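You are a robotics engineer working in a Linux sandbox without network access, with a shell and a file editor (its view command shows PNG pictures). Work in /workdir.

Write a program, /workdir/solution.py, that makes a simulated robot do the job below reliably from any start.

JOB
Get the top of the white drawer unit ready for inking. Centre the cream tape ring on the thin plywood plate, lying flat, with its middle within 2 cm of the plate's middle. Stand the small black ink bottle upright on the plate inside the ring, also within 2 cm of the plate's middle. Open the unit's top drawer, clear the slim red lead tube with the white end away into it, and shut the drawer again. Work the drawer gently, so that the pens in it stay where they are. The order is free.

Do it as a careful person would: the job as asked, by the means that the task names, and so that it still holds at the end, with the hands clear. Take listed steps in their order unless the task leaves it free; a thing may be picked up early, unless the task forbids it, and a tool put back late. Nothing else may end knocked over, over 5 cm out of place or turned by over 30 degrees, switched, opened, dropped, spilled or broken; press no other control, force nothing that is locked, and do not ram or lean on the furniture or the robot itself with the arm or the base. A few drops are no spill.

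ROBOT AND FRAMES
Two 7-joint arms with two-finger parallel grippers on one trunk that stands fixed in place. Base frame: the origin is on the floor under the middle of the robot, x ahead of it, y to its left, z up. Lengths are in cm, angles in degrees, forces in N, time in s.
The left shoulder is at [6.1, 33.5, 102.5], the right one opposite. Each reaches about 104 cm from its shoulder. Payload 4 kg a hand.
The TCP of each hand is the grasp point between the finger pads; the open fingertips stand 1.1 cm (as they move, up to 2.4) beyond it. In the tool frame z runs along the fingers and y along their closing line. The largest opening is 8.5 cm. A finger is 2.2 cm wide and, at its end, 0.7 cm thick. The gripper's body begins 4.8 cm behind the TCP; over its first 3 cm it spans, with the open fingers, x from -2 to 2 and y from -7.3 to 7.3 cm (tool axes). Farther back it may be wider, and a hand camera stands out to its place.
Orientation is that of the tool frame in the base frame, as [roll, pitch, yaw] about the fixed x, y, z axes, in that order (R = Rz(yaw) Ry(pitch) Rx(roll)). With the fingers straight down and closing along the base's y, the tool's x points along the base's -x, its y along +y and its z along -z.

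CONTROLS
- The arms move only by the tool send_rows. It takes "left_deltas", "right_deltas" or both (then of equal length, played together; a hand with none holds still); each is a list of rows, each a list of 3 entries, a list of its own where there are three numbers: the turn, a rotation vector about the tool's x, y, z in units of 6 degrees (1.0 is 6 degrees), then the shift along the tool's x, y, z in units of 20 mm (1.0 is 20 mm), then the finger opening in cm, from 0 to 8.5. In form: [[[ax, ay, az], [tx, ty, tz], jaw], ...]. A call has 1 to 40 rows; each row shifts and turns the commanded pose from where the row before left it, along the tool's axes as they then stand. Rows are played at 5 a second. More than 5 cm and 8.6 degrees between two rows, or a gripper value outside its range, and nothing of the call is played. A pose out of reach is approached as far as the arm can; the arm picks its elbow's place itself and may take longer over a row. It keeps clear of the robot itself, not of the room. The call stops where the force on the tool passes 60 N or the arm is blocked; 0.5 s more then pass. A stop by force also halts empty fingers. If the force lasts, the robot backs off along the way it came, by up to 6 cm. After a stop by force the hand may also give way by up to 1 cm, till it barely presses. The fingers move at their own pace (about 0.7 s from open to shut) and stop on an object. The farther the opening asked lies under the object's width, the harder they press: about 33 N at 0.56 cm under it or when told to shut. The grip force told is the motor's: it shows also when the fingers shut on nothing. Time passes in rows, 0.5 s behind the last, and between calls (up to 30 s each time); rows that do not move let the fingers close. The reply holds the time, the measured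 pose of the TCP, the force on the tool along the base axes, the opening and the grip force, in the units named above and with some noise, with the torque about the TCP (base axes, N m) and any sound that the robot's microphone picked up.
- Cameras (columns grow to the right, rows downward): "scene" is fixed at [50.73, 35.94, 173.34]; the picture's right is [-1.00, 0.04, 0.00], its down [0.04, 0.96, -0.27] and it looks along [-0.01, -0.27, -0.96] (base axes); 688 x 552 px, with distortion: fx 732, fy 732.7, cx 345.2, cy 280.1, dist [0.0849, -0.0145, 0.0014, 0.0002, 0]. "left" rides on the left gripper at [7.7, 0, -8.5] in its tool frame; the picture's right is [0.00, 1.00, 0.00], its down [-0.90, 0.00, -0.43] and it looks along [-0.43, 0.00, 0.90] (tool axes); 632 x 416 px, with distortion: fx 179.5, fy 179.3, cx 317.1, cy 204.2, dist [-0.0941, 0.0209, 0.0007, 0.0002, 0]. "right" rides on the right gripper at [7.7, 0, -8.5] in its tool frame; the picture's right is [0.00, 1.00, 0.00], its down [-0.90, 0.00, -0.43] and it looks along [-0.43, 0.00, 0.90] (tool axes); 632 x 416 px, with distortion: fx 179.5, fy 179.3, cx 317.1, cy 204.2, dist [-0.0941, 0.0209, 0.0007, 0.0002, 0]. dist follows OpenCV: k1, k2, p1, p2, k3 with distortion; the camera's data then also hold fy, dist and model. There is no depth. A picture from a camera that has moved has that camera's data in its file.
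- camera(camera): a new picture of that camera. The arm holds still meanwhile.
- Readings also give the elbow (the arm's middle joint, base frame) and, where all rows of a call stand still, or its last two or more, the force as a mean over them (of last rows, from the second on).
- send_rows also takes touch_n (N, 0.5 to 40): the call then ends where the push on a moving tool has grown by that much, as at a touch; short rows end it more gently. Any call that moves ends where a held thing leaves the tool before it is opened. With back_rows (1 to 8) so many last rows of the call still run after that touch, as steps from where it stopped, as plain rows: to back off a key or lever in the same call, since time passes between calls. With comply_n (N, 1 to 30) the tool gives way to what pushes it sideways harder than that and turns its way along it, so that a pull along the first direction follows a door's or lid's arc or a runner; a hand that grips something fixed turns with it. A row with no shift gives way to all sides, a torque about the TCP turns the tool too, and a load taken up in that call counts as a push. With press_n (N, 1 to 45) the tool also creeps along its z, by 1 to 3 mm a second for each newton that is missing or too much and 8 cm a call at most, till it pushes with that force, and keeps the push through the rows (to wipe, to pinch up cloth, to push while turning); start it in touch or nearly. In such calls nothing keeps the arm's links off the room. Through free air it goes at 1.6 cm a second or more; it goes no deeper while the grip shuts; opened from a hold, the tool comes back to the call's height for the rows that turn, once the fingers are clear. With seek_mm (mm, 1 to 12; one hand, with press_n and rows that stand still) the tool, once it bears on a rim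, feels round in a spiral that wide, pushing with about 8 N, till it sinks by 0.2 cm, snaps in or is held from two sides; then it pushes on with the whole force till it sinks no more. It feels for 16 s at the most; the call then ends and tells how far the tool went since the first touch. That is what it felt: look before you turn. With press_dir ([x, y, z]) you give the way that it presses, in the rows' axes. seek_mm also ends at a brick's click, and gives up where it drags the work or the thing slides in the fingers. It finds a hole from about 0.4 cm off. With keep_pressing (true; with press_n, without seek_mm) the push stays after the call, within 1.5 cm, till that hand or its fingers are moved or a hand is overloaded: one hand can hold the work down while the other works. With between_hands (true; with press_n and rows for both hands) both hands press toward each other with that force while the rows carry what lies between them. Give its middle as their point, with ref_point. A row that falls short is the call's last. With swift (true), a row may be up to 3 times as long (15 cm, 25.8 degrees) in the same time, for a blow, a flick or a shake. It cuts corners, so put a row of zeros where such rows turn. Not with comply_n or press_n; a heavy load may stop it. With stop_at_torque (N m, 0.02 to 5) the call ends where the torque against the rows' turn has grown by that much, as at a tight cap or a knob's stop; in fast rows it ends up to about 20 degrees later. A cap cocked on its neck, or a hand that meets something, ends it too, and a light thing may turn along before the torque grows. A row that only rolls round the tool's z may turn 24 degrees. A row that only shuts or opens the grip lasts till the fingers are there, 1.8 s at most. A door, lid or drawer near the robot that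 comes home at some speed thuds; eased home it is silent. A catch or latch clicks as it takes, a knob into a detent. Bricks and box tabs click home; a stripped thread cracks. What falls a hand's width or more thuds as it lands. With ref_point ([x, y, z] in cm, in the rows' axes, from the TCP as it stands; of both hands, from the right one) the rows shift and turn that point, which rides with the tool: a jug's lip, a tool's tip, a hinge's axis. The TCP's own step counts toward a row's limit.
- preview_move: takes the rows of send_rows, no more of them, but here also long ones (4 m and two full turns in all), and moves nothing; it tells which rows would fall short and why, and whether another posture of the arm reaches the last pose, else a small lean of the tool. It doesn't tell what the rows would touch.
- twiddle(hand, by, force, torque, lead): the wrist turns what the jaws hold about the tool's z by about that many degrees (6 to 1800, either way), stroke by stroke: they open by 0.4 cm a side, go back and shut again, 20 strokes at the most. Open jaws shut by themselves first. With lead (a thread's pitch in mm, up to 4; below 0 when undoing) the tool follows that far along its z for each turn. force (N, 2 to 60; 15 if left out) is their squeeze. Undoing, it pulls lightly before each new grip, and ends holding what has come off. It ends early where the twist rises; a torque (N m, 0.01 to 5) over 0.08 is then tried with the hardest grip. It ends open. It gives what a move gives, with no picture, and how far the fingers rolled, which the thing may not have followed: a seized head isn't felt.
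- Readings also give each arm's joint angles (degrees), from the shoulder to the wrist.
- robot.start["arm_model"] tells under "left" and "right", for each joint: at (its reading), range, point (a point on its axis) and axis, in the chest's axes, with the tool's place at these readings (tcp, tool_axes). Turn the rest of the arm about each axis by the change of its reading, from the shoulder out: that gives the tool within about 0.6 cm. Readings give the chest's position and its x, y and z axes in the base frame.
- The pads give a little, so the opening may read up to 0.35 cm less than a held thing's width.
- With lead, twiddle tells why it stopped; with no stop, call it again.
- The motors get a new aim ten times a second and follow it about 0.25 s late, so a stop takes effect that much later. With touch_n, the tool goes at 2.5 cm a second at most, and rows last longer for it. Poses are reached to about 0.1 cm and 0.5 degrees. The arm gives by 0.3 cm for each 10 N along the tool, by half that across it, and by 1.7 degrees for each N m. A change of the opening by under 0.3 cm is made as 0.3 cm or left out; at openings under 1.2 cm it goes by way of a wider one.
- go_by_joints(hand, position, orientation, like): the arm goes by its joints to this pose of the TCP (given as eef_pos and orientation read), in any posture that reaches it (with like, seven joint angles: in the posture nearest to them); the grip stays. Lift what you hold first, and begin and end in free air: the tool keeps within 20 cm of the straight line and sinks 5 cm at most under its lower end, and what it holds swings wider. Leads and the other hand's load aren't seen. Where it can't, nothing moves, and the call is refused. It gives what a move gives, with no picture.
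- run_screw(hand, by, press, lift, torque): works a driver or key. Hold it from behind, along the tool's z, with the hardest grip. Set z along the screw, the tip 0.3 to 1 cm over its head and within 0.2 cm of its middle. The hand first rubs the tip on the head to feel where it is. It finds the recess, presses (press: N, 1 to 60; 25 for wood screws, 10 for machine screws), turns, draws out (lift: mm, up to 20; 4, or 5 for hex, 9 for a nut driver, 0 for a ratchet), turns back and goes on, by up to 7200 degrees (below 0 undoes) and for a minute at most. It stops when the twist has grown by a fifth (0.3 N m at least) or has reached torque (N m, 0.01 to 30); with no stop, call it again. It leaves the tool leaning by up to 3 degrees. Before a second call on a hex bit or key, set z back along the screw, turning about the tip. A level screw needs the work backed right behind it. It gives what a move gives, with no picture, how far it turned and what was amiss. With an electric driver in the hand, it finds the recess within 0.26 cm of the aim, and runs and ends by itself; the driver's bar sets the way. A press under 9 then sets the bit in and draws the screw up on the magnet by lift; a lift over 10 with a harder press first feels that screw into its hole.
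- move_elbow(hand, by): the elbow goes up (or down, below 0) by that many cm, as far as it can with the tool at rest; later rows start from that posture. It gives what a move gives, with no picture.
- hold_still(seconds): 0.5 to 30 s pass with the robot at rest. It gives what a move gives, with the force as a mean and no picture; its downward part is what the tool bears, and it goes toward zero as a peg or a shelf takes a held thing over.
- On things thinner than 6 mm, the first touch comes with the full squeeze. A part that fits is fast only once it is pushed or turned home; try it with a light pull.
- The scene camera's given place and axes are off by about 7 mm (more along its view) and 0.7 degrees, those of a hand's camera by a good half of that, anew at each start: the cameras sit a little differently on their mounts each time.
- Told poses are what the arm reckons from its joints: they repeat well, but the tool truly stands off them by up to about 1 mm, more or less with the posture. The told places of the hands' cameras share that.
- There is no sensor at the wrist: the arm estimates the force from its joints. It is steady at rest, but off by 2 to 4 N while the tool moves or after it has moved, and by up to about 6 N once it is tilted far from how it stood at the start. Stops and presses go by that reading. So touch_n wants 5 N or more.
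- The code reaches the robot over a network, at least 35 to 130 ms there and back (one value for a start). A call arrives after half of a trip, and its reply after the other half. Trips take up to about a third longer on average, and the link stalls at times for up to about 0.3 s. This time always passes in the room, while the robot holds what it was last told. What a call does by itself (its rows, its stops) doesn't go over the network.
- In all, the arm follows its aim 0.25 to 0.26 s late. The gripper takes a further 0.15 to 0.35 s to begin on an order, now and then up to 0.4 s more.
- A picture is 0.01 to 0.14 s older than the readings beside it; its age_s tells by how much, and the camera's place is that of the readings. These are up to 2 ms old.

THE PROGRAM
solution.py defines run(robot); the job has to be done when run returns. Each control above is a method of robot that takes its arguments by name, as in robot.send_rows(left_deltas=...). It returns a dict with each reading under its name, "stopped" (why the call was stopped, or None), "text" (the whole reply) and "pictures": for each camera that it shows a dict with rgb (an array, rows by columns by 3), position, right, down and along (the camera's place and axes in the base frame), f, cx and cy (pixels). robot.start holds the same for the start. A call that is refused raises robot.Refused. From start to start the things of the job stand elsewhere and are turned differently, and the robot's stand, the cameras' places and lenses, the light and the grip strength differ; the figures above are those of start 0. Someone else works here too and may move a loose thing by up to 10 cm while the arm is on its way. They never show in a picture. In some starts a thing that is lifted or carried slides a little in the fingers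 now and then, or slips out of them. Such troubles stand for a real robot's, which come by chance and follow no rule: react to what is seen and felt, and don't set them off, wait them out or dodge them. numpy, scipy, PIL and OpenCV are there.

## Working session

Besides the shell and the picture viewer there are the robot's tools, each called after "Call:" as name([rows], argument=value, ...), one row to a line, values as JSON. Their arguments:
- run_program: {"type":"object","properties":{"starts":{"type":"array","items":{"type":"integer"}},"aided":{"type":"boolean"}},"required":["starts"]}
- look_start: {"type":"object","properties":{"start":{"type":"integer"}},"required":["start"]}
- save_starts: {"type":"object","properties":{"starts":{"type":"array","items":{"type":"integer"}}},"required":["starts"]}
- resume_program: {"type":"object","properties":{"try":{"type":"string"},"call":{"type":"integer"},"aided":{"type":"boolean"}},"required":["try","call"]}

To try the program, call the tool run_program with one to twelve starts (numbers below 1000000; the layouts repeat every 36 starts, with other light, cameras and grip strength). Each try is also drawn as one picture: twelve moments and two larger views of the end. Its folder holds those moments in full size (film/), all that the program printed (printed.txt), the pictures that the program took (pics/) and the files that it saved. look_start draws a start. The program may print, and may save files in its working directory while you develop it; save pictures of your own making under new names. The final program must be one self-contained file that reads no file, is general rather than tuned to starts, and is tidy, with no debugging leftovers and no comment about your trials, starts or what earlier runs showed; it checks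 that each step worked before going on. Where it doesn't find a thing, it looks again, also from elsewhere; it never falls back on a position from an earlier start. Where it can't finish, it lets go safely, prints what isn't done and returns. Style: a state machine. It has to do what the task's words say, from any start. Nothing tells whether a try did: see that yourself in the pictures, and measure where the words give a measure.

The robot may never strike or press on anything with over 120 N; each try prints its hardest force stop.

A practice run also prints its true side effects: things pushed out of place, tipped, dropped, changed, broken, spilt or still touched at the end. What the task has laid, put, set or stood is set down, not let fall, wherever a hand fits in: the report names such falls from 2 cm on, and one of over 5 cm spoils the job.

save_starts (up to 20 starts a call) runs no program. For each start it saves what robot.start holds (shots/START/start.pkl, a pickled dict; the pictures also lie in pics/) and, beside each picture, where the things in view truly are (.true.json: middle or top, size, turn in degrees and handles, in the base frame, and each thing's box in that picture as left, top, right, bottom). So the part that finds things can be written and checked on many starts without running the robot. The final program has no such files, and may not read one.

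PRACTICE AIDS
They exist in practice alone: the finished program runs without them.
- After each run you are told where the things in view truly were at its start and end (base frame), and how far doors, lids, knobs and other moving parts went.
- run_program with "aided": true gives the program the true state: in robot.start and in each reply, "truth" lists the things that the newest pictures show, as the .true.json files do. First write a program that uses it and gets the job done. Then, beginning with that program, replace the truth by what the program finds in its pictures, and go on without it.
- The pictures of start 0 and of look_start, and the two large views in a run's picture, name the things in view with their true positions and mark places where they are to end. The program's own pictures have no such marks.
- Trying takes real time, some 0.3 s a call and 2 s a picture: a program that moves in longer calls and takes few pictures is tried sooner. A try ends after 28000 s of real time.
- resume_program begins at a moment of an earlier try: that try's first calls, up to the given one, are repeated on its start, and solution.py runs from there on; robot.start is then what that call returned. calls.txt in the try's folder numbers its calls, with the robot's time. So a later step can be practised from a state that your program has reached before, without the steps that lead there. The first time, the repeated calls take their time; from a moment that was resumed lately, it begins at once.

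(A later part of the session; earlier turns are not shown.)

View /workdir/dev/m.png

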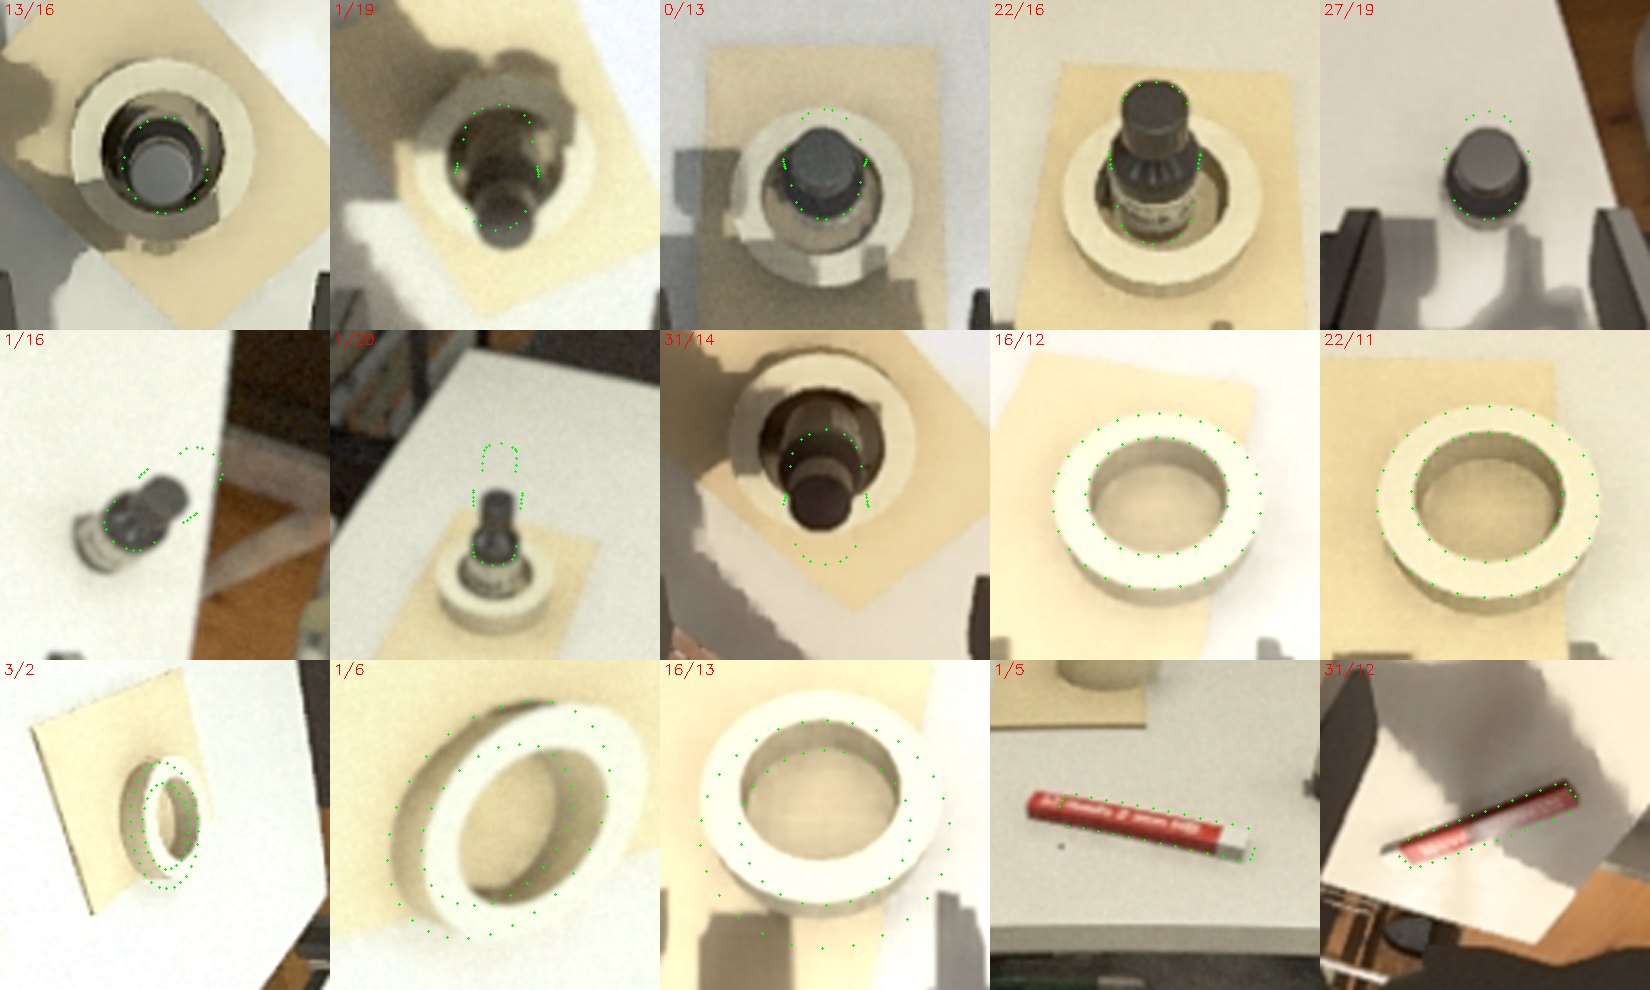

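```bash
cd /workdir/dev; wc -l src/* *.py build.sh; cat build.sh; cat src/a_head.py src/b_arm.py
```

```text
  154 src/a_head.py
  383 src/b_arm.py
  347 src/c_vision.py
  344 src/d_job.py
   38 src/z_aided.py
   33 src/z_trace.py
   32 common.py
   15 hand.py
   17 hand2.py
   18 hand3.py
   27 iktest.py
   61 kin0.py
   25 mkviews.py
   78 mock.py
   13 mont.py
   34 probe_base.py
   20 room.py
    9 t.py
   26 tab.py
   33 td.py
   36 tri1.py
   26 tri2.py
   11 tu.py
   32 vt.py
    7 build.sh
 1819 total
#!/bin/bash
cd /workdir/dev/src
case $1 in
aided) cat a_head.py b_arm.py c_vision.py d_job.py z_trace.py z_aided.py > /workdir/solution.py; echo -e "\ndef run(robot):\n    Aided(robot).run()" >> /workdir/solution.py;;
trace) cat a_head.py b_arm.py c_vision.py d_job.py z_trace.py z_dump.py > /workdir/solution.py;;
final) cat a_head.py b_arm.py c_vision.py d_job.py > /workdir/solution.py;;
esac
"""Get the top of the white drawer unit ready for inking.

A state machine (class Job) centres the tape ring on the plate, stands the ink bottle in
the ring and puts the red lead tube away in the top drawer. It finds the unit and the
things in its pictures, plans every stroke for whichever arm does it best, looks again
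just before it grips and checks each step before the next.

Lengths are in cm and angles in degrees; joint angles are in radians. Places are in the
unit's frame: the origin is on the floor under the middle of the top's front edge, x runs
to the back, y to the left and z up.
"""
import itertools
from collections import Counter, namedtuple
from enum import Enum, auto

import cv2
import numpy as np
from scipy.optimize import least_squares
from scipy.spatial.transform import Rotation

# ---------------------------------------------------------------------------- dimensions

TOP_Z, TOP_DEPTH, TOP_HALF_WIDTH = 70.0, 58.1, 18.0
BAR_X, BAR_Z, BAR_WIDTH, BAR_HALF_LENGTH = -2.7, 61.7, 0.9, 7.6     # handle of the shut drawer
FRONT_THICKNESS, FRONT_TOP_Z, FRONT_HALF_WIDTH = 1.8, 68.3, 16.0
FLOOR_Z, FLOOR_HALF_WIDTH, WALL_TOP_Z = 58.8, 14.2, 66.5            # inside the drawer
PLATE_LENGTH, PLATE_WIDTH, PLATE_HEIGHT = 16.0, 11.0, 0.4
RING_RADIUS, RING_BORE, RING_HEIGHT = 3.8, 2.6, 1.9
BOTTLE_RADIUS, BOTTLE_HEIGHT = 1.6, 7.0
BOTTLE_PROFILE = [(1.53, 0.1), (1.56, 4.4), (1.02, 5.4), (1.02, 6.85)]      # radius, height
TUBE_RED, TUBE_WIDTH, TUBE_HEIGHT = 11.4, 1.6, 0.9
TUBE_LENGTH = TUBE_RED + 2 * 1.6        # with room for the white end on either side
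FULL_GAP, PAD_HALF_WIDTH = 8.5, 1.1

DRAWER_TRAVEL = 22.0        # room for the tube and the hand that holds it
HOVER = 9.0                 # the hand looks from this far behind its grip
SIDES = ("left", "right")


class Setback(Exception):
    """A step did not work; the state machine recovers and looks again."""


# ------------------------------------------------------------------------------ geometry

def pose(position=(0, 0, 0), **turns):
    """A 4 x 4 pose at the position, turned about its own axes in the order given."""
    T = np.eye(4)
    T[:3, 3] = position
    for axis, angle in turns.items():
        T[:3, :3] = T[:3, :3] @ Rotation.from_euler(axis, angle, degrees=True).as_matrix()
    return T


def tool_pose(position, heading, tilt):
    """Fingers tilted from straight down toward the heading, the camera on the far side."""
    return pose(position, z=heading, y=-tilt, x=180)


def raised(T, height):
    return pose((0, 0, height)) @ T


def backed(T, distance):
    return T @ pose((0, 0, -distance))


def apply(T, points):
    """Points (m x 3) carried by one pose or by each of a stack of poses."""
    return np.asarray(points) @ np.swapaxes(T[..., :3, :3], -1, -2) + T[..., None, :3, 3]


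def offset(a, b):
    """The shift and the rotation vector (in a's axes) from pose a to pose b."""
    return b[:3, 3] - a[:3, 3], Rotation.from_matrix(a[:3, :3].T @ b[:3, :3]).as_rotvec(degrees=True)


def between(a, b, shares):
    """Poses on the straight way from a to b."""
    shift, turn = offset(a, b)
    poses = np.tile(a, (len(shares), 1, 1))
    poses[:, :3, 3] += np.outer(shares, shift)
    poses[:, :3, :3] = a[:3, :3] @ Rotation.from_rotvec(np.outer(shares, turn), degrees=True).as_matrix()
    return poses


def norm(v):
    return np.linalg.norm(v, axis=-1)


def direction(heading):
    return np.stack([np.cos(np.radians(heading)), np.sin(np.radians(heading))], axis=-1)


def bearing(v):
    return np.degrees(np.arctan2(v[1], v[0]))


def grid(*axes):
    """All combinations of the axes' values, one in each row."""
    return np.stack(np.meshgrid(*axes, indexing="ij"), axis=-1).reshape(-1, len(axes))


def solid(xy, yaw, half_sizes, heights, rounding=0.0):
    """An upright prism: a rectangle, grown by the rounding, between two heights."""
    return [*xy[:2], *direction(yaw), *half_sizes, rounding, *heights]


def box(xs, ys, heights, rounding=0.0, frame=np.eye(4)):
    middle = apply(frame, [[np.mean(xs), np.mean(ys), 0]])[0]
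    return solid(middle, bearing(frame[:, 0]), (np.ptp(xs) / 2, np.ptp(ys) / 2), heights, rounding)


def clearance(centres, radii, solids):
    """The least gap between the solids and the spheres (last axis of centres: x, y, z)."""
    x, y, cos, sin, half_x, half_y, rounding, low, high = np.array(solids).T
    dx, dy, z = centres[..., :1] - x, centres[..., 1:2] - y, centres[..., 2:]
    u, v = np.abs(dx * cos + dy * sin) - half_x, np.abs(dy * cos - dx * sin) - half_y
    flat = np.hypot(np.maximum(u, 0), np.maximum(v, 0)) + np.minimum(np.maximum(u, v), 0) - rounding
    upright = np.maximum(low - z, z - high)
    gaps = np.hypot(np.maximum(flat, 0), np.maximum(upright, 0)) + np.minimum(np.maximum(flat, upright), 0)
    return (gaps.min(axis=-1) - radii).min(axis=-1)


def furniture(base):
    """The unit, the furniture beside it and the robot's stand; base is the robot's frame."""
    return [
        box((0, TOP_DEPTH), (-TOP_HALF_WIDTH, TOP_HALF_WIDTH), (0, TOP_Z)),
        box((-3.5, 0), (-16.5, 16.5), (0, 57.3)),                   # lower drawers, if ajar
        box((-7, 0), (-8.5, 8.5), (0, 52)),                         # their handles
        box((5.1, 65), (25.5, 70), (0, 135), rounding=1.7),         # wire rack with its posts
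        box((5, 65), (45, 70), (0, 170)),                           # boxes on the rack
        box((-25, 65), (72, 150), (0, 84)),                         # desk beyond the rack
        box((-21, 70), (-150, -27), (0, 72)),                       # drawing board
        box((-10, 70), (-150, -26), (0, 81)),                       # things on the board
        box((-1, 60), (-30, -19.3), (0, 81)),                       # drafting arm
        box((-16, 16), (-51, 51), (0, 75), frame=base),             # the robot's table
        box((-5, -5), (0, 0), (0, 200), rounding=5, frame=base),    # its mast
        box((-100, -30), (-150, 150), (0, 200), frame=base),        # unseen space behind it
        box((-200, 200), (-200, 200), (166, 200)),                  # and overhead
    ]


def drawer_solids(travel):
    """The top drawer, pulled out that far."""
    xs = (-travel, 0.0)
    return [
        box((-travel, FRONT_THICKNESS - travel), (-FRONT_HALF_WIDTH, FRONT_HALF_WIDTH), (57, FRONT_TOP_Z)),
        box(xs, (-FRONT_HALF_WIDTH, FRONT_HALF_WIDTH), (57, FLOOR_Z)),
        box(xs, (FLOOR_HALF_WIDTH, FRONT_HALF_WIDTH), (57, WALL_TOP_Z)),
        box(xs, (-FRONT_HALF_WIDTH, -FLOOR_HALF_WIDTH), (57, WALL_TOP_Z)),
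    ]


# ------------------------------------------------------------------------- the robot's body

def fingertip(gap):
    """How far the fingertips stand beyond the TCP; they swing forward as they shut."""
    return min(2.4, np.sqrt(5.715 ** 2 - (gap / 2 - 0.55) ** 2) - 3.25)


def hand_spheres(gap):
    """Spheres (x, y, z, radius) in the tool's frame that enclose the gripper and its camera."""
    pad, tip, share = gap / 2, fingertip(gap), gap / FULL_GAP
    knee = np.array([0.6, pad + 2.3, tip - 5.2, 1.3])
    knuckle = np.array([0.6, 5.5 + 0.7 * share, -6.3 - 2.4 * share, 1.5])
    finger = np.array([
        [PAD_HALF_WIDTH, pad, tip, 0], [PAD_HALF_WIDTH, pad + 0.7, tip, 0],
        [0.75, pad + 0.4, tip - 1.1, 0.5], [0.6, pad + 0.7, tip - 2.5, 0.8],
        [0.5, pad + 1.1, tip - 3.8, 1.1], knee, (knee + knuckle) / 2, knuckle,
        [1.1, pad / 2 + 1.3, -5.4, 1.3]])
    body = np.array([
        [0, 1.9, -7.6, 2.8], [-5, 1, -9.3, 1.3], [-5, 1, -11.4, 1.3], [6.2, 2.8, -16, 3.6]])
    axis = [[0, 0, -7.4, 2.8], [0, 0, -11.5, 4.4], [0, 0, -14.5, 4.6], [0, 0, -18.5, 5.0], [8.3, 0, -9.9, 3.1]]
    return np.vstack([finger * [x, y, 1, 1] for x in (1, -1) for y in (1, -1)]
                     + [body, body * [1, -1, 1, 1], axis])


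class Arm:
    """Kinematics of one arm, for stacks of postures (n x 7)."""

    # Spheres along the links: from joint, to joint, share of the way, radius with a margin.
    LINKS = np.array([
        [1, 3, 0.25, 7.3], [1, 3, 0.45, 6.5], [1, 3, 0.65, 6.8], [1, 3, 0.83, 7.8], [3, 5, 0, 8.6],
        [3, 5, 0.22, 7.6], [3, 5, 0.42, 6.3], [3, 5, 0.6, 5.8], [3, 5, 0.8, 6.6], [5, 6, 0, 7.3],
        [5, 6, 0.45, 6.0]])
    FIRST_LOWER = 7         # from this sphere on, a link can meet the arm's own column

    def __init__(self, side, start):
        model, chest = start["arm_model"][side], np.array(start["chest axes"])
        origin = np.array(start["chest position"])
        self.side = side
        self.base = np.eye(4)
        self.given = np.radians(model["at"])
        self.low, self.high = np.radians(model["range"]).T
        self.points = model["point"] @ chest + origin
        self.axes = model["axis"] @ chest
        self.axes /= norm(self.axes)[:, None]
        self.skews = np.cross(np.eye(3), self.axes[:, None, :])
        self.tool = pose(model["tcp"] @ chest + origin)
        self.tool[:3, :3] = Rotation.from_matrix((model["tool_axes"] @ chest).T).as_matrix()
        self.straight, points, axes = (part[0] for part in self.forward(np.zeros(7)))
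        self.signs = np.sign(axes.sum(axis=1))
        self.upper, self.fore, self.hand = np.diff([*points[1::2, 2], self.straight[2, 3]])

    @property
    def shoulder(self):
        return apply(self.base, self.points[1:2])[0]

    def column(self):
        return solid(self.shoulder, 0, (0, 0), (0, self.shoulder[2] + 6), rounding=6.5)

    def forward(self, q):
        """The tool's pose and each joint's point and axis."""
        angles = (np.atleast_2d(q) - self.given)[..., None, None]
        T = np.zeros(angles.shape[:2] + (4, 4))
        R = T[..., :3, :3]
        R[:] = np.eye(3) + np.sin(angles) * self.skews + (1 - np.cos(angles)) * (self.skews @ self.skews)
        T[..., :3, 3] = self.points - (R @ self.points[..., None])[..., 0]
        T[..., 3, 3] = 1
        for i in range(7):
            T[:, i] = (T[:, i - 1] if i else self.base) @ T[:, i]
        points = (R @ self.points[..., None])[..., 0] + T[..., :3, 3]
        return T[:, 6] @ self.tool, points, (R @ self.axes[..., None])[..., 0]

    def step(self, q, target, rounds=2):
        """Least joint motion to a nearby pose, as the robot's own controller makes it."""
        for _ in range(rounds):
            T, points, axes = self.forward(q)
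            J = np.concatenate([np.cross(axes, T[:, None, :3, 3] - points) / 100, axes], axis=2)
            error = np.hstack([(target[:3, 3] - T[:, :3, 3]) / 100,
                               np.cross(T[:, :3, :3], target[:3, :3], axis=-2).sum(axis=2) / 2])
            q = q + (J @ np.linalg.solve(np.swapaxes(J, 1, 2) @ J + 1e-5 * np.eye(6), error[..., None]))[..., 0]
        return q

    def reaches(self, target):
        span = norm(target[:3, 3] - self.hand * target[:3, 2] - self.shoulder)
        return 26 < span < self.upper + self.fore - 0.3

    def postures(self, target):
        """Postures for a pose within reach, the elbow swung to many places."""
        line = target[:3, 3] - self.hand * target[:3, 2] - self.shoulder
        span = norm(line)
        line = line / span
        aside = np.cross([0, 0, 1], line) / norm(line[:2])
        out = direction(np.arange(-108, 109, 12)) @ [np.cross(line, aside), aside]
        lean = np.arccos((self.upper ** 2 + span ** 2 - self.fore ** 2) / (2 * self.upper * span))
        bend = np.arccos((span ** 2 - self.upper ** 2 - self.fore ** 2) / (2 * self.upper * self.fore))
        along, hinge = np.cos(lean) * line + np.sin(lean) * out, np.cross(out, line)
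        upper = Rotation.from_matrix(np.stack([np.cross(hinge, along), hinge, along], axis=2))
        fore = upper * Rotation.from_euler("y", bend)
        hand = Rotation.from_matrix(target[:3, :3] @ self.straight[:3, :3].T)
        shoulder, wrist = (self.both_branches(turn) for turn in (
            Rotation.from_matrix(self.base[:3, :3]).inv() * upper, fore.inv() * hand))
        q = np.vstack([np.c_[s, np.full(len(s), bend), w] for s in shoulder for w in wrist]) * self.signs
        return self.step((q + np.pi) % (2 * np.pi) - np.pi, target, rounds=4)

    @staticmethod
    def both_branches(turn):
        """The two sets of roll, bend and roll angles that make the turn."""
        M = turn.as_matrix()
        angles = np.c_[np.arctan2(M[:, 1, 2], M[:, 0, 2]), np.arccos(np.clip(M[:, 2, 2], -1, 1)),
                       np.arctan2(M[:, 2, 1], -M[:, 2, 0])]
        return angles, angles * [1, -1, 1] + [np.pi, 0, np.pi]

    def joint_room(self, q):
        """Degrees left to the nearest joint stop."""
        return np.degrees(np.minimum(q - self.low, self.high - q).min(axis=-1))

    def link_spheres(self, points):
        first, last = self.LINKS[:, :2].astype(int).T
        share = self.LINKS[:, 2:3]
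        return (1 - share) * points[:, first] + share * points[:, last], self.LINKS[:, 3]

    def spheres(self, q, gap):
        """Centres and radii of the spheres that enclose links and hand."""
        T, points, _ = self.forward(q)
        hand, (centres, radii) = hand_spheres(gap), self.link_spheres(points)
        return np.hstack([centres, apply(T, hand[:, :3])]), np.r_[radii, hand[:, 3]]

    def gap_to(self, solids, centres, radii):
        """The least gap of the arm's spheres to the solids and to its own column."""
        lower = slice(self.FIRST_LOWER, None)
        return np.minimum(clearance(centres, radii, solids),
                          clearance(centres[:, lower], radii[lower], [self.column()]))


# ------------------------------------------------------------------------------ planning

# A straight stretch of a stroke: where it ends, the finger gap on the way, what is to be
# kept clear of, and spheres (tool frame) for the thing that is carried.
Leg = namedtuple("Leg", "pose gap solids load", defaults=[np.zeros((0, 4))])
Plan = namedtuple("Plan", "cost arm choice postures")


def leg_poses(start, leg):
    shift, turn = offset(start, leg.pose)
    count = int(max(norm(shift) / 2.0, norm(turn) / 8.0)) + 1
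    return between(start, leg.pose, np.linspace(0, 1, count + 1))


def hand_fits(legs, give=0.0):
    """Whether the hand and its load stay clear all along the legs."""
    for before, leg in zip(legs[:1] + legs, legs):
        spheres = np.vstack([hand_spheres(leg.gap), leg.load])
        centres = apply(leg_poses(before.pose, leg), spheres[:, :3])
        if clearance(centres, spheres[:, 3], leg.solids).min() < -give:
            return False
    return True


def follow(arm, q, legs, give=0.0):
    """Follow the legs from each posture. Gives the best one's cost and its way, or None.

    q is a pair: the postures and a cost for each. give relaxes the margins.
    """
    q, cost = q
    way, strain = q[None], np.zeros(len(q))
    for before, leg in zip(legs[:1] + legs, legs):
        for target in leg_poses(before.pose, leg):
            q = arm.step(way[-1], target)
            T, points, _ = arm.forward(q)
            gap, room = arm.gap_to(leg.solids, *arm.link_spheres(points)), arm.joint_room(q)
            stride = np.abs(q - way[-1]).max(axis=1)
            strain = np.maximum(strain, np.maximum(1 - gap / 4, 0) + np.maximum(1 - room / 20, 0))
            keep = ((gap > -give) & (room > 7 - 4 * give) & (stride < 0.45 + give)
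                    & (np.abs(T - target).max(axis=(1, 2)) < 0.1))
            if not keep.any():
                return None
            way, strain = np.concatenate([way, q[None]])[:, keep], strain[keep]
            cost = (cost + 0.25 * stride)[keep]
    cost = cost + 2 * strain
    return cost.min(), way[:, cost.argmin()]


def best_plan(arms, postures, penalties, choices, make_legs):
    """The cheapest way to do one of the choices, which are pairs of cost and parameters."""
    best = None
    options = [(cost + penalties[side], side, choice) for cost, choice in choices for side in arms]
    for cost, side, choice in sorted(options, key=lambda option: option[0]):
        if best and cost + 1.0 > best.cost:
            break
        arm = arms[side]
        legs = make_legs(arm, *choice)
        if not all(arm.reaches(leg.pose) for leg in legs) or not hand_fits(legs):
            continue
        q = arm.postures(legs[0].pose)
        travel = np.abs(q - postures[side]) * [1, 1, 1, 1, 1, 1, 0.5]
        costs = cost + 0.5 * travel.max(axis=1) + 0.15 * travel.sum(axis=1)
        hopeful = costs < (best.cost if best else np.inf)
        result = follow(arm, (q[hopeful], costs[hopeful]), legs) if hopeful.any() else None
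        if result and (best is None or result[0] < best.cost):
            best = Plan(result[0], arm, choice, result[1])
    return best


def joint_line(a, b, stride=0.035):
    return np.linspace(a, b, int(np.abs(b - a).max() / stride) + 2)


def find_route(arm, start, goal, gap_at, rng):
    """Postures from start to goal with clear joint-space lines between them, or None.

    gap_at(q) gives the clearance. Near an end that is itself tight, less is accepted.
    """
    ends, end_gaps = np.array([start, goal]), gap_at(np.array([start, goal]))

    def clear_share(a, b):
        q = joint_line(a, b)
        needed = (end_gaps - 0.3 + 4 * norm(q[:, None] - ends)).min(axis=1).clip(max=1.5)
        blocked = np.flatnonzero(gap_at(q) < needed)
        return (max(blocked[0] - 2, 0) / (len(q) - 1)) if len(blocked) else 1.0

    def grow(tree, target):
        way = min(tree, key=lambda way: norm(way[-1] - target))
        share = clear_share(way[-1], target)
        if share > 0:
            tree.append(way + [way[-1] + share * (target - way[-1])])
        return share

    route = [start, goal] if clear_share(start, goal) == 1 else None
    trees = [[start]], [[goal]]
    for attempt in range(0 if route else 1500):
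        spread = 0.4 + attempt / 600
        one, other = trees[attempt % 2], trees[1 - attempt % 2]
        target = rng.uniform(np.maximum(ends.min(axis=0) - spread, arm.low + 0.1),
                             np.minimum(ends.max(axis=0) + spread, arm.high - 0.1))
        if grow(one, target) > 0 and grow(other, one[-1][-1]) == 1:
            route = trees[0][-1] + trees[1][-1][-2::-1]
            break
    if route is None:
        return None
    for _ in range(120 if len(route) > 2 else 0):
        i, j = np.sort(rng.choice(len(route) - 1, 2, replace=False))
        a, b = (route[k] + rng.random() * (route[k + 1] - route[k]) for k in (i, j))
        if clear_share(a, b) == 1:
            route = route[:i + 1] + [a, b] + route[j + 1:]
    kept = [start]
    while len(route) > 1:
        skip = next(k for k in range(len(route) - 1, 0, -1) if k == 1 or clear_share(route[0], route[k]) == 1)
        route = route[skip:]
        kept.append(route[0])
    return kept


class Body:
    """The robot's controls in the unit's frame."""

    def __init__(self, robot):
        self.robot = robot
        self.reading = robot.start
        self.arms = {side: Arm(side, robot.start) for side in SIDES}
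        self.asked = {side: min(FULL_GAP, robot.start[side + "_finger_gap"]) for side in SIDES}
        self.base = np.eye(4)
        self.rng = np.random.default_rng(0)

    def set_base(self, base):
        self.base = base
        for arm in self.arms.values():
            arm.base = base

    def tcp(self, side):
        roll, pitch, yaw = self.reading[side + "_orientation"]
        return self.base @ pose(self.reading[side + "_eef_pos"], z=yaw, y=pitch, x=roll)

    def joints(self, side):
        return np.radians(self.reading[side + "_joint angles"])

    def gap(self, side):
        return float(np.clip(self.reading[side + "_finger_gap"], 0, FULL_GAP))

    def spheres(self, side):
        centres, radii = self.arms[side].spheres(self.joints(side), self.gap(side))
        return centres[0], radii

    def send(self, side, rows, **options):
        """Play the rows; gives the reason if they were stopped."""
        for first in range(0, len(rows), 40):
            try:
                self.reading = self.robot.send_rows(**{side + "_deltas": rows[first:first + 40]}, **options)
            except self.robot.Refused as refusal:
                raise Setback(f"a move was refused: {refusal}") from None
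            if self.reading["stopped"]:
                return self.reading["stopped"]
        return None

    def move(self, side, target, pace=2.5, ease=True, **options):
        """Go straight to the pose, by about pace cm in a row at the fastest."""
        start = self.tcp(side)
        shift, turn = offset(start, target)
        count = int(max(norm(shift) / pace, norm(turn) / min(8, 5 * pace)) * (1.5 if ease else 1)) + 1
        shares = np.linspace(0, 1, count + 1)
        poses = between(start, target, shares ** 2 * (3 - 2 * shares) if ease else shares)
        rows = []
        for a, b in zip(poses, poses[1:]):
            shift, turn = offset(a, b)
            rows.append([(turn / 6).tolist(), (shift @ a[:3, :3] / 2).tolist(), self.asked[side]])
        return self.send(side, rows, **options)

    def grip(self, side, gap):
        self.asked[side] = float(np.clip(gap, 0, FULL_GAP))
        self.send(side, [[[0, 0, 0], [0, 0, 0], self.asked[side]]] * 2)

    def hop(self, side, goal):
        """Go along a joint-space line, in parts where the tool would swing out too far."""
        arm, start = self.arms[side], self.joints(side)
        poses = arm.forward(np.linspace(start, goal, 9))[0]
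        track = poses[:, :3, 3]
        if (norm(track - np.linspace(track[0], track[-1], 9)).max() > 12
                or track[:, 2].min() < min(track[0, 2], track[-1, 2]) - 3):
            self.hop(side, (start + goal) / 2)
            self.hop(side, goal)
            return
        T = np.linalg.inv(self.base) @ poses[-1]
        yaw, pitch, roll = np.degrees([np.arctan2(T[1, 0], T[0, 0]), np.arcsin(np.clip(-T[2, 0], -1, 1)),
                                       np.arctan2(T[2, 1], T[2, 2])]).tolist()
        try:
            self.reading = self.robot.go_by_joints(hand=side, position=T[:3, 3].tolist(),
                                                   orientation=[roll, pitch, yaw], like=np.degrees(goal).tolist())
        except self.robot.Refused as refusal:
            raise Setback(f"a move was refused: {refusal}") from None
        if self.reading["stopped"] or np.abs(self.joints(side) - goal).max() > 0.25:
            raise Setback(f"the {side} arm did not arrive: {self.reading['stopped']}")

    def route(self, side, goal, solids, mind_other_arm):
        arm = self.arms[side]
        other_centres, other_radii = self.spheres(other(side))

        def gap_at(q):
            centres, radii = arm.spheres(q, self.gap(side))
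            gaps = arm.gap_to(solids, centres, radii)
            if mind_other_arm:
                gaps = np.minimum(gaps, sphere_gap(centres, radii, other_centres, other_radii) - 2)
            return gaps

        return find_route(arm, self.joints(side), goal, gap_at, self.rng)

    def travel(self, side, postures, solids):
        """Bring the arm to the first of the postures, with the other arm clear of them all."""
        route = self.route(side, postures[0], solids, mind_other_arm=False)
        if route is None:
            raise Setback(f"no clear way for the {side} arm")
        swept = np.vstack([joint_line(a, b, 0.15) for a, b in zip(route, route[1:])] + [postures[::2]])
        centres, radii = self.arms[side].spheres(swept, FULL_GAP)
        if sphere_gap(centres, radii, *self.spheres(other(side))).min() < 3:
            self.park(other(side), solids, centres.reshape(-1, 3), np.tile(radii, len(centres)))
        for goal in route[1:]:
            self.hop(side, goal)

    def park(self, side, solids, busy_centres, busy_radii):
        """Fold the arm up somewhere clear of the busy space."""
        arm, now = self.arms[side], self.joints(side)
        q = np.array([[swing, lean, 0, bend, 0, min(180 - lean - bend, 100), np.degrees(now[6])]
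                      for swing in range(-150, 151, 15) for lean in (0, -20) for bend in (125, 100, 75)])
        q = np.radians(q) * np.r_[arm.signs[:6], 1]
        centres, radii = arm.spheres(q, FULL_GAP)
        apart = np.array([sphere_gap(each, radii, busy_centres, busy_radii) for each in centres])
        cost = np.abs(q - now).max(axis=1) + 0.15 * np.maximum(15 - apart, 0)
        fit = np.flatnonzero((arm.gap_to(solids, centres, radii) > 2) & (apart > 4))
        for index in fit[np.argsort(cost[fit])][:3]:
            route = self.route(side, q[index], solids, mind_other_arm=True)
            if route:
                for goal in route[1:]:
                    self.hop(side, goal)
                return
        raise Setback(f"the {side} arm cannot get out of the way")


def other(side):
    return SIDES[1 - SIDES.index(side)]


def sphere_gap(centres, radii, other_centres, other_radii):
    """The least gap between each set of spheres in a stack and another set."""
    return (norm(centres[..., None, :] - other_centres) - radii[:, None] - other_radii).min(axis=(-1, -2))
```

```bash
cd /workdir/dev; cat src/c_vision.py
```

```text
# -------------------------------------------------------------------------------- pictures

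class View:
    """One picture, its camera's pose and the parts of it that the robot itself hides."""

    def __init__(self, camera, picture, body):
        self.camera = camera
        self.rgb = picture["rgb"].astype(np.float32)
        self.size = np.array(self.rgb.shape[1::-1])
        self.focal, self.middle = np.array([picture["f"], picture["fy"]]), np.array([picture["cx"], picture["cy"]])
        self.dist = np.array(picture["dist"], float)
        self.told = pose(picture["position"])
        self.told[:3, :3] = np.transpose([picture["right"], picture["down"], picture["along"]])
        self.pose = body.base @ self.told
        logs = np.log(self.rgb + 8)
        logs[self.hidden_pixels(body)] = np.nan
        self.logs, self.white, self.top_colour = logs, logs.min(axis=2), np.zeros(3)

    @property
    def eye(self):
        return self.pose[:3, 3]

    def rays(self, pixels):
        """Unit rays in the camera's axes."""
        flat = cv2.undistortPointsIter(((pixels - self.middle) / self.focal)[:, None], np.eye(3), self.dist,
                                       None, None, (cv2.TERM_CRITERIA_COUNT, 30, 0))[:, 0]
        rays = np.c_[flat, np.ones(len(flat))]
        return rays / norm(rays)[:, None]

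    def pixels(self, points):
        """Where the points show; those far outside the field get a place off the picture."""
        x, y, z = np.moveaxis(((points - self.eye) @ self.pose[:3, :3]).astype(np.float32), -1, 0)
        in_field = np.hypot(x, y) < z * 1.2 * norm(self.size / self.focal) / 2
        x, y = (np.where(in_field, value / np.maximum(z, 0.1), 0) for value in (x, y))
        (k1, k2, p1, p2, k3), r2 = self.dist.tolist(), x * x + y * y
        gain = 1 + r2 * (k1 + r2 * (k2 + r2 * k3))
        bent = np.stack([x * gain + 2 * p1 * x * y + p2 * (r2 + 2 * x * x),
                         y * gain + 2 * p2 * x * y + p1 * (r2 + 2 * y * y)], axis=-1)
        return np.where(in_field[..., None], bent * self.focal + self.middle, -99)

    def colours(self, points):
        return sample(self.logs, self.pixels(points)) - self.top_colour

    def balance(self):
        """Take the lit part of the top as white; gives whether enough of it is in view."""
        colours = sample(self.logs, self.pixels(grid(np.arange(1, TOP_DEPTH), np.arange(-17, 18), [TOP_Z])))
        colours = colours[np.isfinite(colours[:, 0])]
        if len(colours) < 60 or self.eye[2] < TOP_Z + 7:
            return False
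        self.top_colour = np.median(colours[colours[:, 2] >= np.median(colours[:, 2])], axis=0)
        return True

    def hidden_pixels(self, body):
        columns, rows = np.arange(2.0, self.size[0], 4), np.arange(2.0, self.size[1], 4)
        rays = self.rays(grid(rows, columns)[:, ::-1]) @ self.pose[:3, :3].T
        centres, radii = (np.concatenate(parts) for parts in zip(*map(body.spheres, SIDES)))
        radii = radii + (1.0 if self.camera == "scene" else 0.3)
        lines = centres - self.eye
        outside = norm(lines) > radii + 1.5
        lines, radii = lines[outside], radii[outside]
        hidden = (rays @ lines.T > np.sqrt(norm(lines) ** 2 - radii ** 2)).any(axis=1)
        hidden = hidden.reshape(len(rows), len(columns)).astype(np.uint8)
        hidden = cv2.dilate(hidden, np.ones((3, 3), np.uint8))
        return cv2.resize(hidden, tuple(self.size.tolist()), interpolation=cv2.INTER_NEAREST) > 0


def sample(layer, pixels):
    """The layer's values at the pixels; NaN where nothing is known."""
    count = pixels[..., 0].size
    places = np.resize(pixels.astype(np.float32), (count // 4096 + 1, 4096, 2))
    values = cv2.remap(layer, places, None, cv2.INTER_LINEAR, borderValue=(np.nan,) * 4)
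    return values.reshape(-1, *layer.shape[2:])[:count].reshape(pixels.shape[:-1] + layer.shape[2:])


# ------------------------------------------------------------------------ finding the unit

CORNERS = np.array([[0, TOP_HALF_WIDTH, TOP_Z], [0, -TOP_HALF_WIDTH, TOP_Z],
                    [TOP_DEPTH, -TOP_HALF_WIDTH, TOP_Z], [TOP_DEPTH, TOP_HALF_WIDTH, TOP_Z]])
EDGES = np.roll(CORNERS, -1, axis=0) - CORNERS      # front, right, back, left


def search_top(views):
    """The best match for a white rectangle of the top's size whose front faces the robot.

    The views are still in the robot's frame. Gives the score and the unit's pose.
    """
    xs, ys = np.arange(15.0, 170), np.arange(-110.0, 110)
    depth, width = int(TOP_DEPTH), int(2 * TOP_HALF_WIDTH)
    best = 0.0, np.eye(4)
    for yaw in range(-120, 121, 3):
        points, score = apply(pose(z=yaw), grid(xs, ys, [TOP_Z])), 0
        for view in views:
            white = sample(view.white, view.pixels(points)).reshape(len(xs), len(ys))
            lit = np.nan_to_num(np.clip((white - np.nanpercentile(view.white[::8, ::8], 92) + 0.8) / 0.4, -1, 1))
            steps = [np.nan_to_num(np.clip(np.gradient(white, axis=axis) * 3, -1, 1)) for axis in (0, 1)]
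            ends, flanks, face = (cv2.boxFilter(values, -1, size, anchor=(0, 0), normalize=False) for values, size in (
                (steps[0], (width, 1)), (steps[1], (1, depth)), (lit, (width, depth))))
            score = score + (2 * ends[:-depth, :-width] - ends[depth:, :-width] + flanks[:-depth, :-width]
                             - flanks[:-depth, width:] + face[:-depth, :-width] / 40)
        row, column = np.unravel_index(score.argmax(), score.shape)
        if score.max() > best[0]:
            best = score.max(), pose(z=yaw) @ pose((xs[row], ys[column] + TOP_HALF_WIDTH, 0))
    return best


def edge_points(view, reach):
    """Where the top's outline shows within reach pixels of its place: edge numbers and rays."""
    edge, share = grid(range(4), np.linspace(0.03, 0.97, 28)).T
    edge = edge.astype(int)
    points = CORNERS[edge] + share[:, None] * EDGES[edge]
    along = EDGES[edge] / norm(EDGES[edge])[:, None]
    pixels = view.pixels(points)
    outward = (view.pixels(points + 0.2 * along) - pixels) @ [[0, 1], [-1, 0]]
    outward /= np.maximum(norm(outward), 1e-6)[:, None]
    offsets = np.arange(-reach - 2, reach + 3.1, 0.5)
    profiles = sample(view.white, pixels[:, None] + offsets[:, None] * outward[:, None])
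    drops = 1 - np.exp(profiles[:, 4:] - profiles[:, :-4])
    first = np.argmax(drops > 0.13, axis=1)
    # Seen from straight above, the front edge merges with the drawer below it.
    slope = view.eye[0] / (view.eye[2] - TOP_Z)
    usable = ((edge > 0) | (abs(slope - 0.1) > 0.35)) & (first > 0) & (first < len(offsets) - 12)
    found = []
    for i in np.flatnonzero(usable):
        span = slice(first[i] + 1, first[i] + 11)
        fall = np.maximum(-np.diff(np.exp(profiles[i, span])), 0) ** 2
        if np.isfinite(profiles[i, :span.stop]).all():
            found.append([edge[i], *pixels[i] + outward[i] * np.average(offsets[span][1:] - 0.25, weights=fall + 1e-9)])
    found = np.array(found).reshape(-1, 3)
    return found[:, 0].astype(int), view.rays(found[:, 1:]) if len(found) else found


class Calibration:
    """Fits the unit's pose and each camera's mounting error to all outlines seen so far."""

    CAMERAS = ("scene",) + SIDES
    MOUNT = np.array([0.35, 0.35, 0.6, 0.3, 0.3, 0.3])      # usual error: shift, then turn
    SPREAD = np.r_[5, 5, 5, 1.8 * MOUNT, MOUNT, MOUNT]

    def __init__(self, unit):
        self.rough = unit
        self.values = np.zeros(len(self.SPREAD))
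        self.outlines = []

    def base(self, values):
        """The robot's frame in the unit's frame."""
        return np.linalg.inv(self.rough @ pose((*values[:2], 0), z=values[2]))

    def mount(self, values, camera):
        shift, turn = values[3:].reshape(3, 2, 3)[self.CAMERAS.index(camera)]
        T = pose(shift)
        T[:3, :3] = cv2.Rodrigues(np.radians(turn))[0]
        return T

    def place(self, view):
        view.pose = self.base(self.values) @ view.told @ self.mount(self.values, view.camera)

    def misfits(self, values):
        """How far each outline point lies off its edge, in about pixels, and the priors."""
        base, mounts = self.base(values), {camera: self.mount(values, camera) for camera in self.CAMERAS}
        parts = []
        for camera, told, edge, rays in self.outlines:
            T = base @ told @ mounts[camera]
            normals = np.cross(CORNERS - T[:3, 3], EDGES)
            normals = normals / norm(normals)[:, None] @ T[:3, :3]
            parts.append((rays * normals[edge]).sum(axis=1) * (500 if camera == "scene" else 180))
        return np.concatenate(parts)

    def learn(self, views):
        """Add the views' outlines, sought ever more narrowly; gives how many points fit."""
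        known = self.outlines
        for reach, slack in ((16, 2.0), (8, 1.0), (4, 0.5)):
            for view in views:
                self.place(view)
            new = [(view.camera, view.told, *edge_points(view, reach)) for view in views]
            self.outlines = known + new

            def costs(values):
                misfits = self.misfits(values)
                return np.r_[np.sign(misfits) * np.sqrt(np.log1p((misfits / slack) ** 2)), values / self.SPREAD]

            self.values = least_squares(costs, self.values, xtol=1e-3, ftol=1e-4).x
        for view in views:
            self.place(view)
        count = sum(len(edge) for _, _, edge, _ in new)
        return np.sum(np.abs(self.misfits(self.values)[::-1][:count]) < 1)


# ---------------------------------------------------------------------- finding the things

# Where a thing is: its middle, its turn, the height it rests on, and how far off it was seen.
Thing = namedtuple("Thing", "xy yaw base distance lying", defaults=[False])


def placed(local, poses):
    """Points or directions (m x 3) turned by the yaw of each pose (x, y, yaw, height)."""
    cos, sin = direction(poses[:, 2]).T[..., None]
    x, y, z = local.T
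    return np.stack([cos * x - sin * y, sin * x + cos * y, z + 0 * cos], axis=-1)


def origins(poses):
    return poses[:, None, [0, 1, 3]]


def circle(count):
    return np.c_[direction(np.arange(count) * 360 / count), np.zeros(count)]


def slab_outline(length, width, height, counts):
    """Makes the outline of a flat box: points and outward normals for each pose."""
    sides = [grid(np.linspace(-0.9, 0.9, counts[0]), (-1, 1), [0]), grid((-1, 1), np.linspace(-0.7, 0.7, counts[1]), [0])]
    local = np.vstack(sides) * [length / 2, width / 2, 0]
    outward = np.vstack([sides[0] * [0, 1, 0], sides[1] * [1, 0, 0]])

    def outline(eye, poses):
        points, normals = origins(poses) + placed(local, poses), placed(outward, poses)
        points[..., 2] += height * (((eye - points) * normals).sum(axis=-1) < 0)
        return points, normals
    return outline


def ring_outline(eye, poses):
    """Both rims of the ring's upper face."""
    local = np.vstack([RING_RADIUS * circle(28), RING_BORE * circle(24)]) + [0, 0, RING_HEIGHT]
    return origins(poses) + local, np.vstack([circle(28), -circle(24)])[None]


def bottle_outline(lying, profile=None):
    """Makes the bottle's silhouette: the outermost points of its rims, and its flanks."""
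    profile = profile or BOTTLE_PROFILE
    frame = pose((-BOTTLE_HEIGHT / 2, 0, BOTTLE_RADIUS), y=90) if lying else np.eye(4)
    rims = apply(frame, np.vstack([radius * circle(24) + [0, 0, height] for radius, height in profile]))
    # Off the label: height, radius, and the least slant of the sight at which it stands free.
    heights = np.array([0.5, 3.4, 3.7, 4.0, 4.3, 5.8, 6.2, 6.6])
    radii = np.interp(heights, *np.transpose(profile)[::-1])
    slants = np.array([0.25, 0.25, 0.25, 0.25, 0.25, 0.8, 0.68, 0.6])
    sides, heights, radii, slants = (np.hstack(pair)[:, None] for pair in (
        (-np.ones(8), np.ones(8)), (heights,) * 2, (radii,) * 2, (slants,) * 2))

    def outline(eye, poses):
        lines = origins(poses) + placed(rims, poses) - eye
        ahead, axis = lines.mean(axis=1, keepdims=True), placed(frame[None, :3, 2], poses)
        ahead /= norm(ahead)[..., None]
        across = np.cross(ahead, axis) + 1e-9
        slant = norm(across)[..., None]
        across /= slant
        fan = circle(16)[:, :1] * across + circle(16)[:, 1:2] * np.cross(ahead, across)
        extents = (lines / (lines * ahead).sum(axis=-1, keepdims=True)) @ np.swapaxes(fan, 1, 2)
        hull = eye + np.take_along_axis(lines, extents.argmax(axis=1)[..., None], axis=1)
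        flanks = origins(poses) + placed(frame[None, :3, 3], poses) + heights * axis + sides * radii * across
        free = slant > slants
        return np.hstack([hull, np.where(free, flanks, hull)]), np.hstack([fan, np.where(free, sides * across, fan)])
    return outline


def ramp(values, low, high):
    return np.clip((values - low) / (high - low), 0, 1)


# Colours are logarithms of red, green and blue, less those of the white top.
def redness(colours):
    return colours[..., 0] - colours[..., 1]


def yellowness(colours):
    return colours[..., 1] - colours[..., 2]


def darkness(colours):
    return -colours.max(axis=-1)


def is_tan(colours):
    return ramp(yellowness(colours), 0.04, 0.1) * ramp(redness(colours), 0.45, 0.3)


def is_red(colours):
    return ramp(redness(colours) - np.abs(yellowness(colours)), 0.1, 0.35)


def is_black(colours):
    return ramp(darkness(colours), 0.8, 1.3) * ramp(colours[..., 0] - colours[..., 2], 0.5, 0.3)


# What a thing looks like: its outline, its colour, the step that this colour makes across the
# outline, how far from its middle that colour is sure to show, and the grid to seek it on.
Model = namedtuple("Model", "outline colour step core stride yaws")
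MODELS = {
    "plate": Model(slab_outline(PLATE_LENGTH, PLATE_WIDTH, PLATE_HEIGHT, (14, 8)), is_tan,
                   lambda inner, outer: yellowness(inner - outer) / 0.15, 4.5, 1.0, range(-90, 90, 9)),
    "ring": Model(ring_outline, is_tan, lambda inner, outer: np.maximum(
        (inner - outer)[..., 2] / 0.2, yellowness(inner - outer) / 0.12), 3.2, 0.4, [0]),
    "tube": Model(slab_outline(TUBE_RED, TUBE_WIDTH, TUBE_HEIGHT, (12, 3)), is_red,
                  lambda inner, outer: redness(inner - outer) / 0.5, 0.6, 0.5, range(-90, 90, 6)),
    "bottle": Model(bottle_outline(lying=False), is_black,
                    lambda inner, outer: darkness(inner - outer) / 0.6, 1.4, 0.4, [0]),
    "lying bottle": Model(bottle_outline(lying=True), is_black,
                          lambda inner, outer: darkness(inner - outer) / 0.6, 1.5, 0.7, range(-180, 180, 15)),
}


def match(view, model, poses, spacing, bounds=((0, TOP_DEPTH), (-TOP_HALF_WIDTH, TOP_HALF_WIDTH))):
    """How well the outline shows at each pose (0 to 1), and which share of it is in view.

    Only the part counts that is seen against the surface, which has the bounds in x and y.
    """
    points, normals = model.outline(view.eye, poses)
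    inner, outer = (view.colours(points + side * spacing * normals) for side in (-1, 1))
    lines = points + spacing * normals - view.eye
    behind = view.eye[:2] + lines[..., :2] * (origins(poses)[..., 2:] - view.eye[2]) / lines[..., 2:]
    low, high = np.transpose(bounds)
    outer[((behind < low) | (behind > high)).any(axis=-1)] = np.nan
    steps = np.tanh(1.5 * model.step(inner, outer)) * model.colour(inner)
    share = np.isfinite(steps).mean(axis=1)
    return np.nan_to_num(steps).mean(axis=1) / np.maximum(share, 0.7), share


def locate(view, model, bounds, ground):
    """The best pose (x, y, yaw, height) of the model within the bounds, and its score.

    ground(xy) gives the heights that things rest on.
    """
    def resting(poses):
        return np.c_[poses, ground(poses[:, :2])]

    spots = grid(*(np.arange(low + 0.5, high, model.stride) for low, high in bounds))
    probes = np.c_[spots, ground(spots) + 0.8][:, None] + model.core * circle(8)
    spots = spots[(model.colour(view.colours(probes)) > 0.5).sum(axis=1) >= 2]
    if not len(spots):
        return None, 0.0
    poses = resting(np.c_[np.repeat(spots, len(model.yaws), axis=0), np.tile(model.yaws, len(spots))])
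    scores = np.concatenate([match(view, model, part, 0.8 * model.stride, bounds)[0]
                             for part in np.array_split(poses, len(poses) // 2000 + 1)])
    results = []
    for _ in range(3):
        best = poses[scores.argmax()]
        scores = np.where(norm(poses[:, :2] - best[:2]) < 1.5, -1, scores)
        pixel = norm(origins(best[None])[0, 0] - view.eye) / view.focal[0]
        turns = np.array([-1, 0, 1]) * 180 / len(model.yaws) * 0.8 if len(model.yaws) > 1 else [0]
        steps = grid(*[np.array([-1, 0, 1]) * model.stride] * 2, turns)
        for scale in 0.6 * 0.75 ** np.arange(11):
            near = resting(best[:3] + scale * steps)
            best = near[match(view, model, near, max(scale * model.stride, 0.8 * pixel), bounds)[0].argmax()]
        results.append((best, match(view, model, best[None], max(0.2, min(1.5 * pixel, 0.45)), bounds)[0][0]))
    return max(results, key=lambda result: result[1])
```

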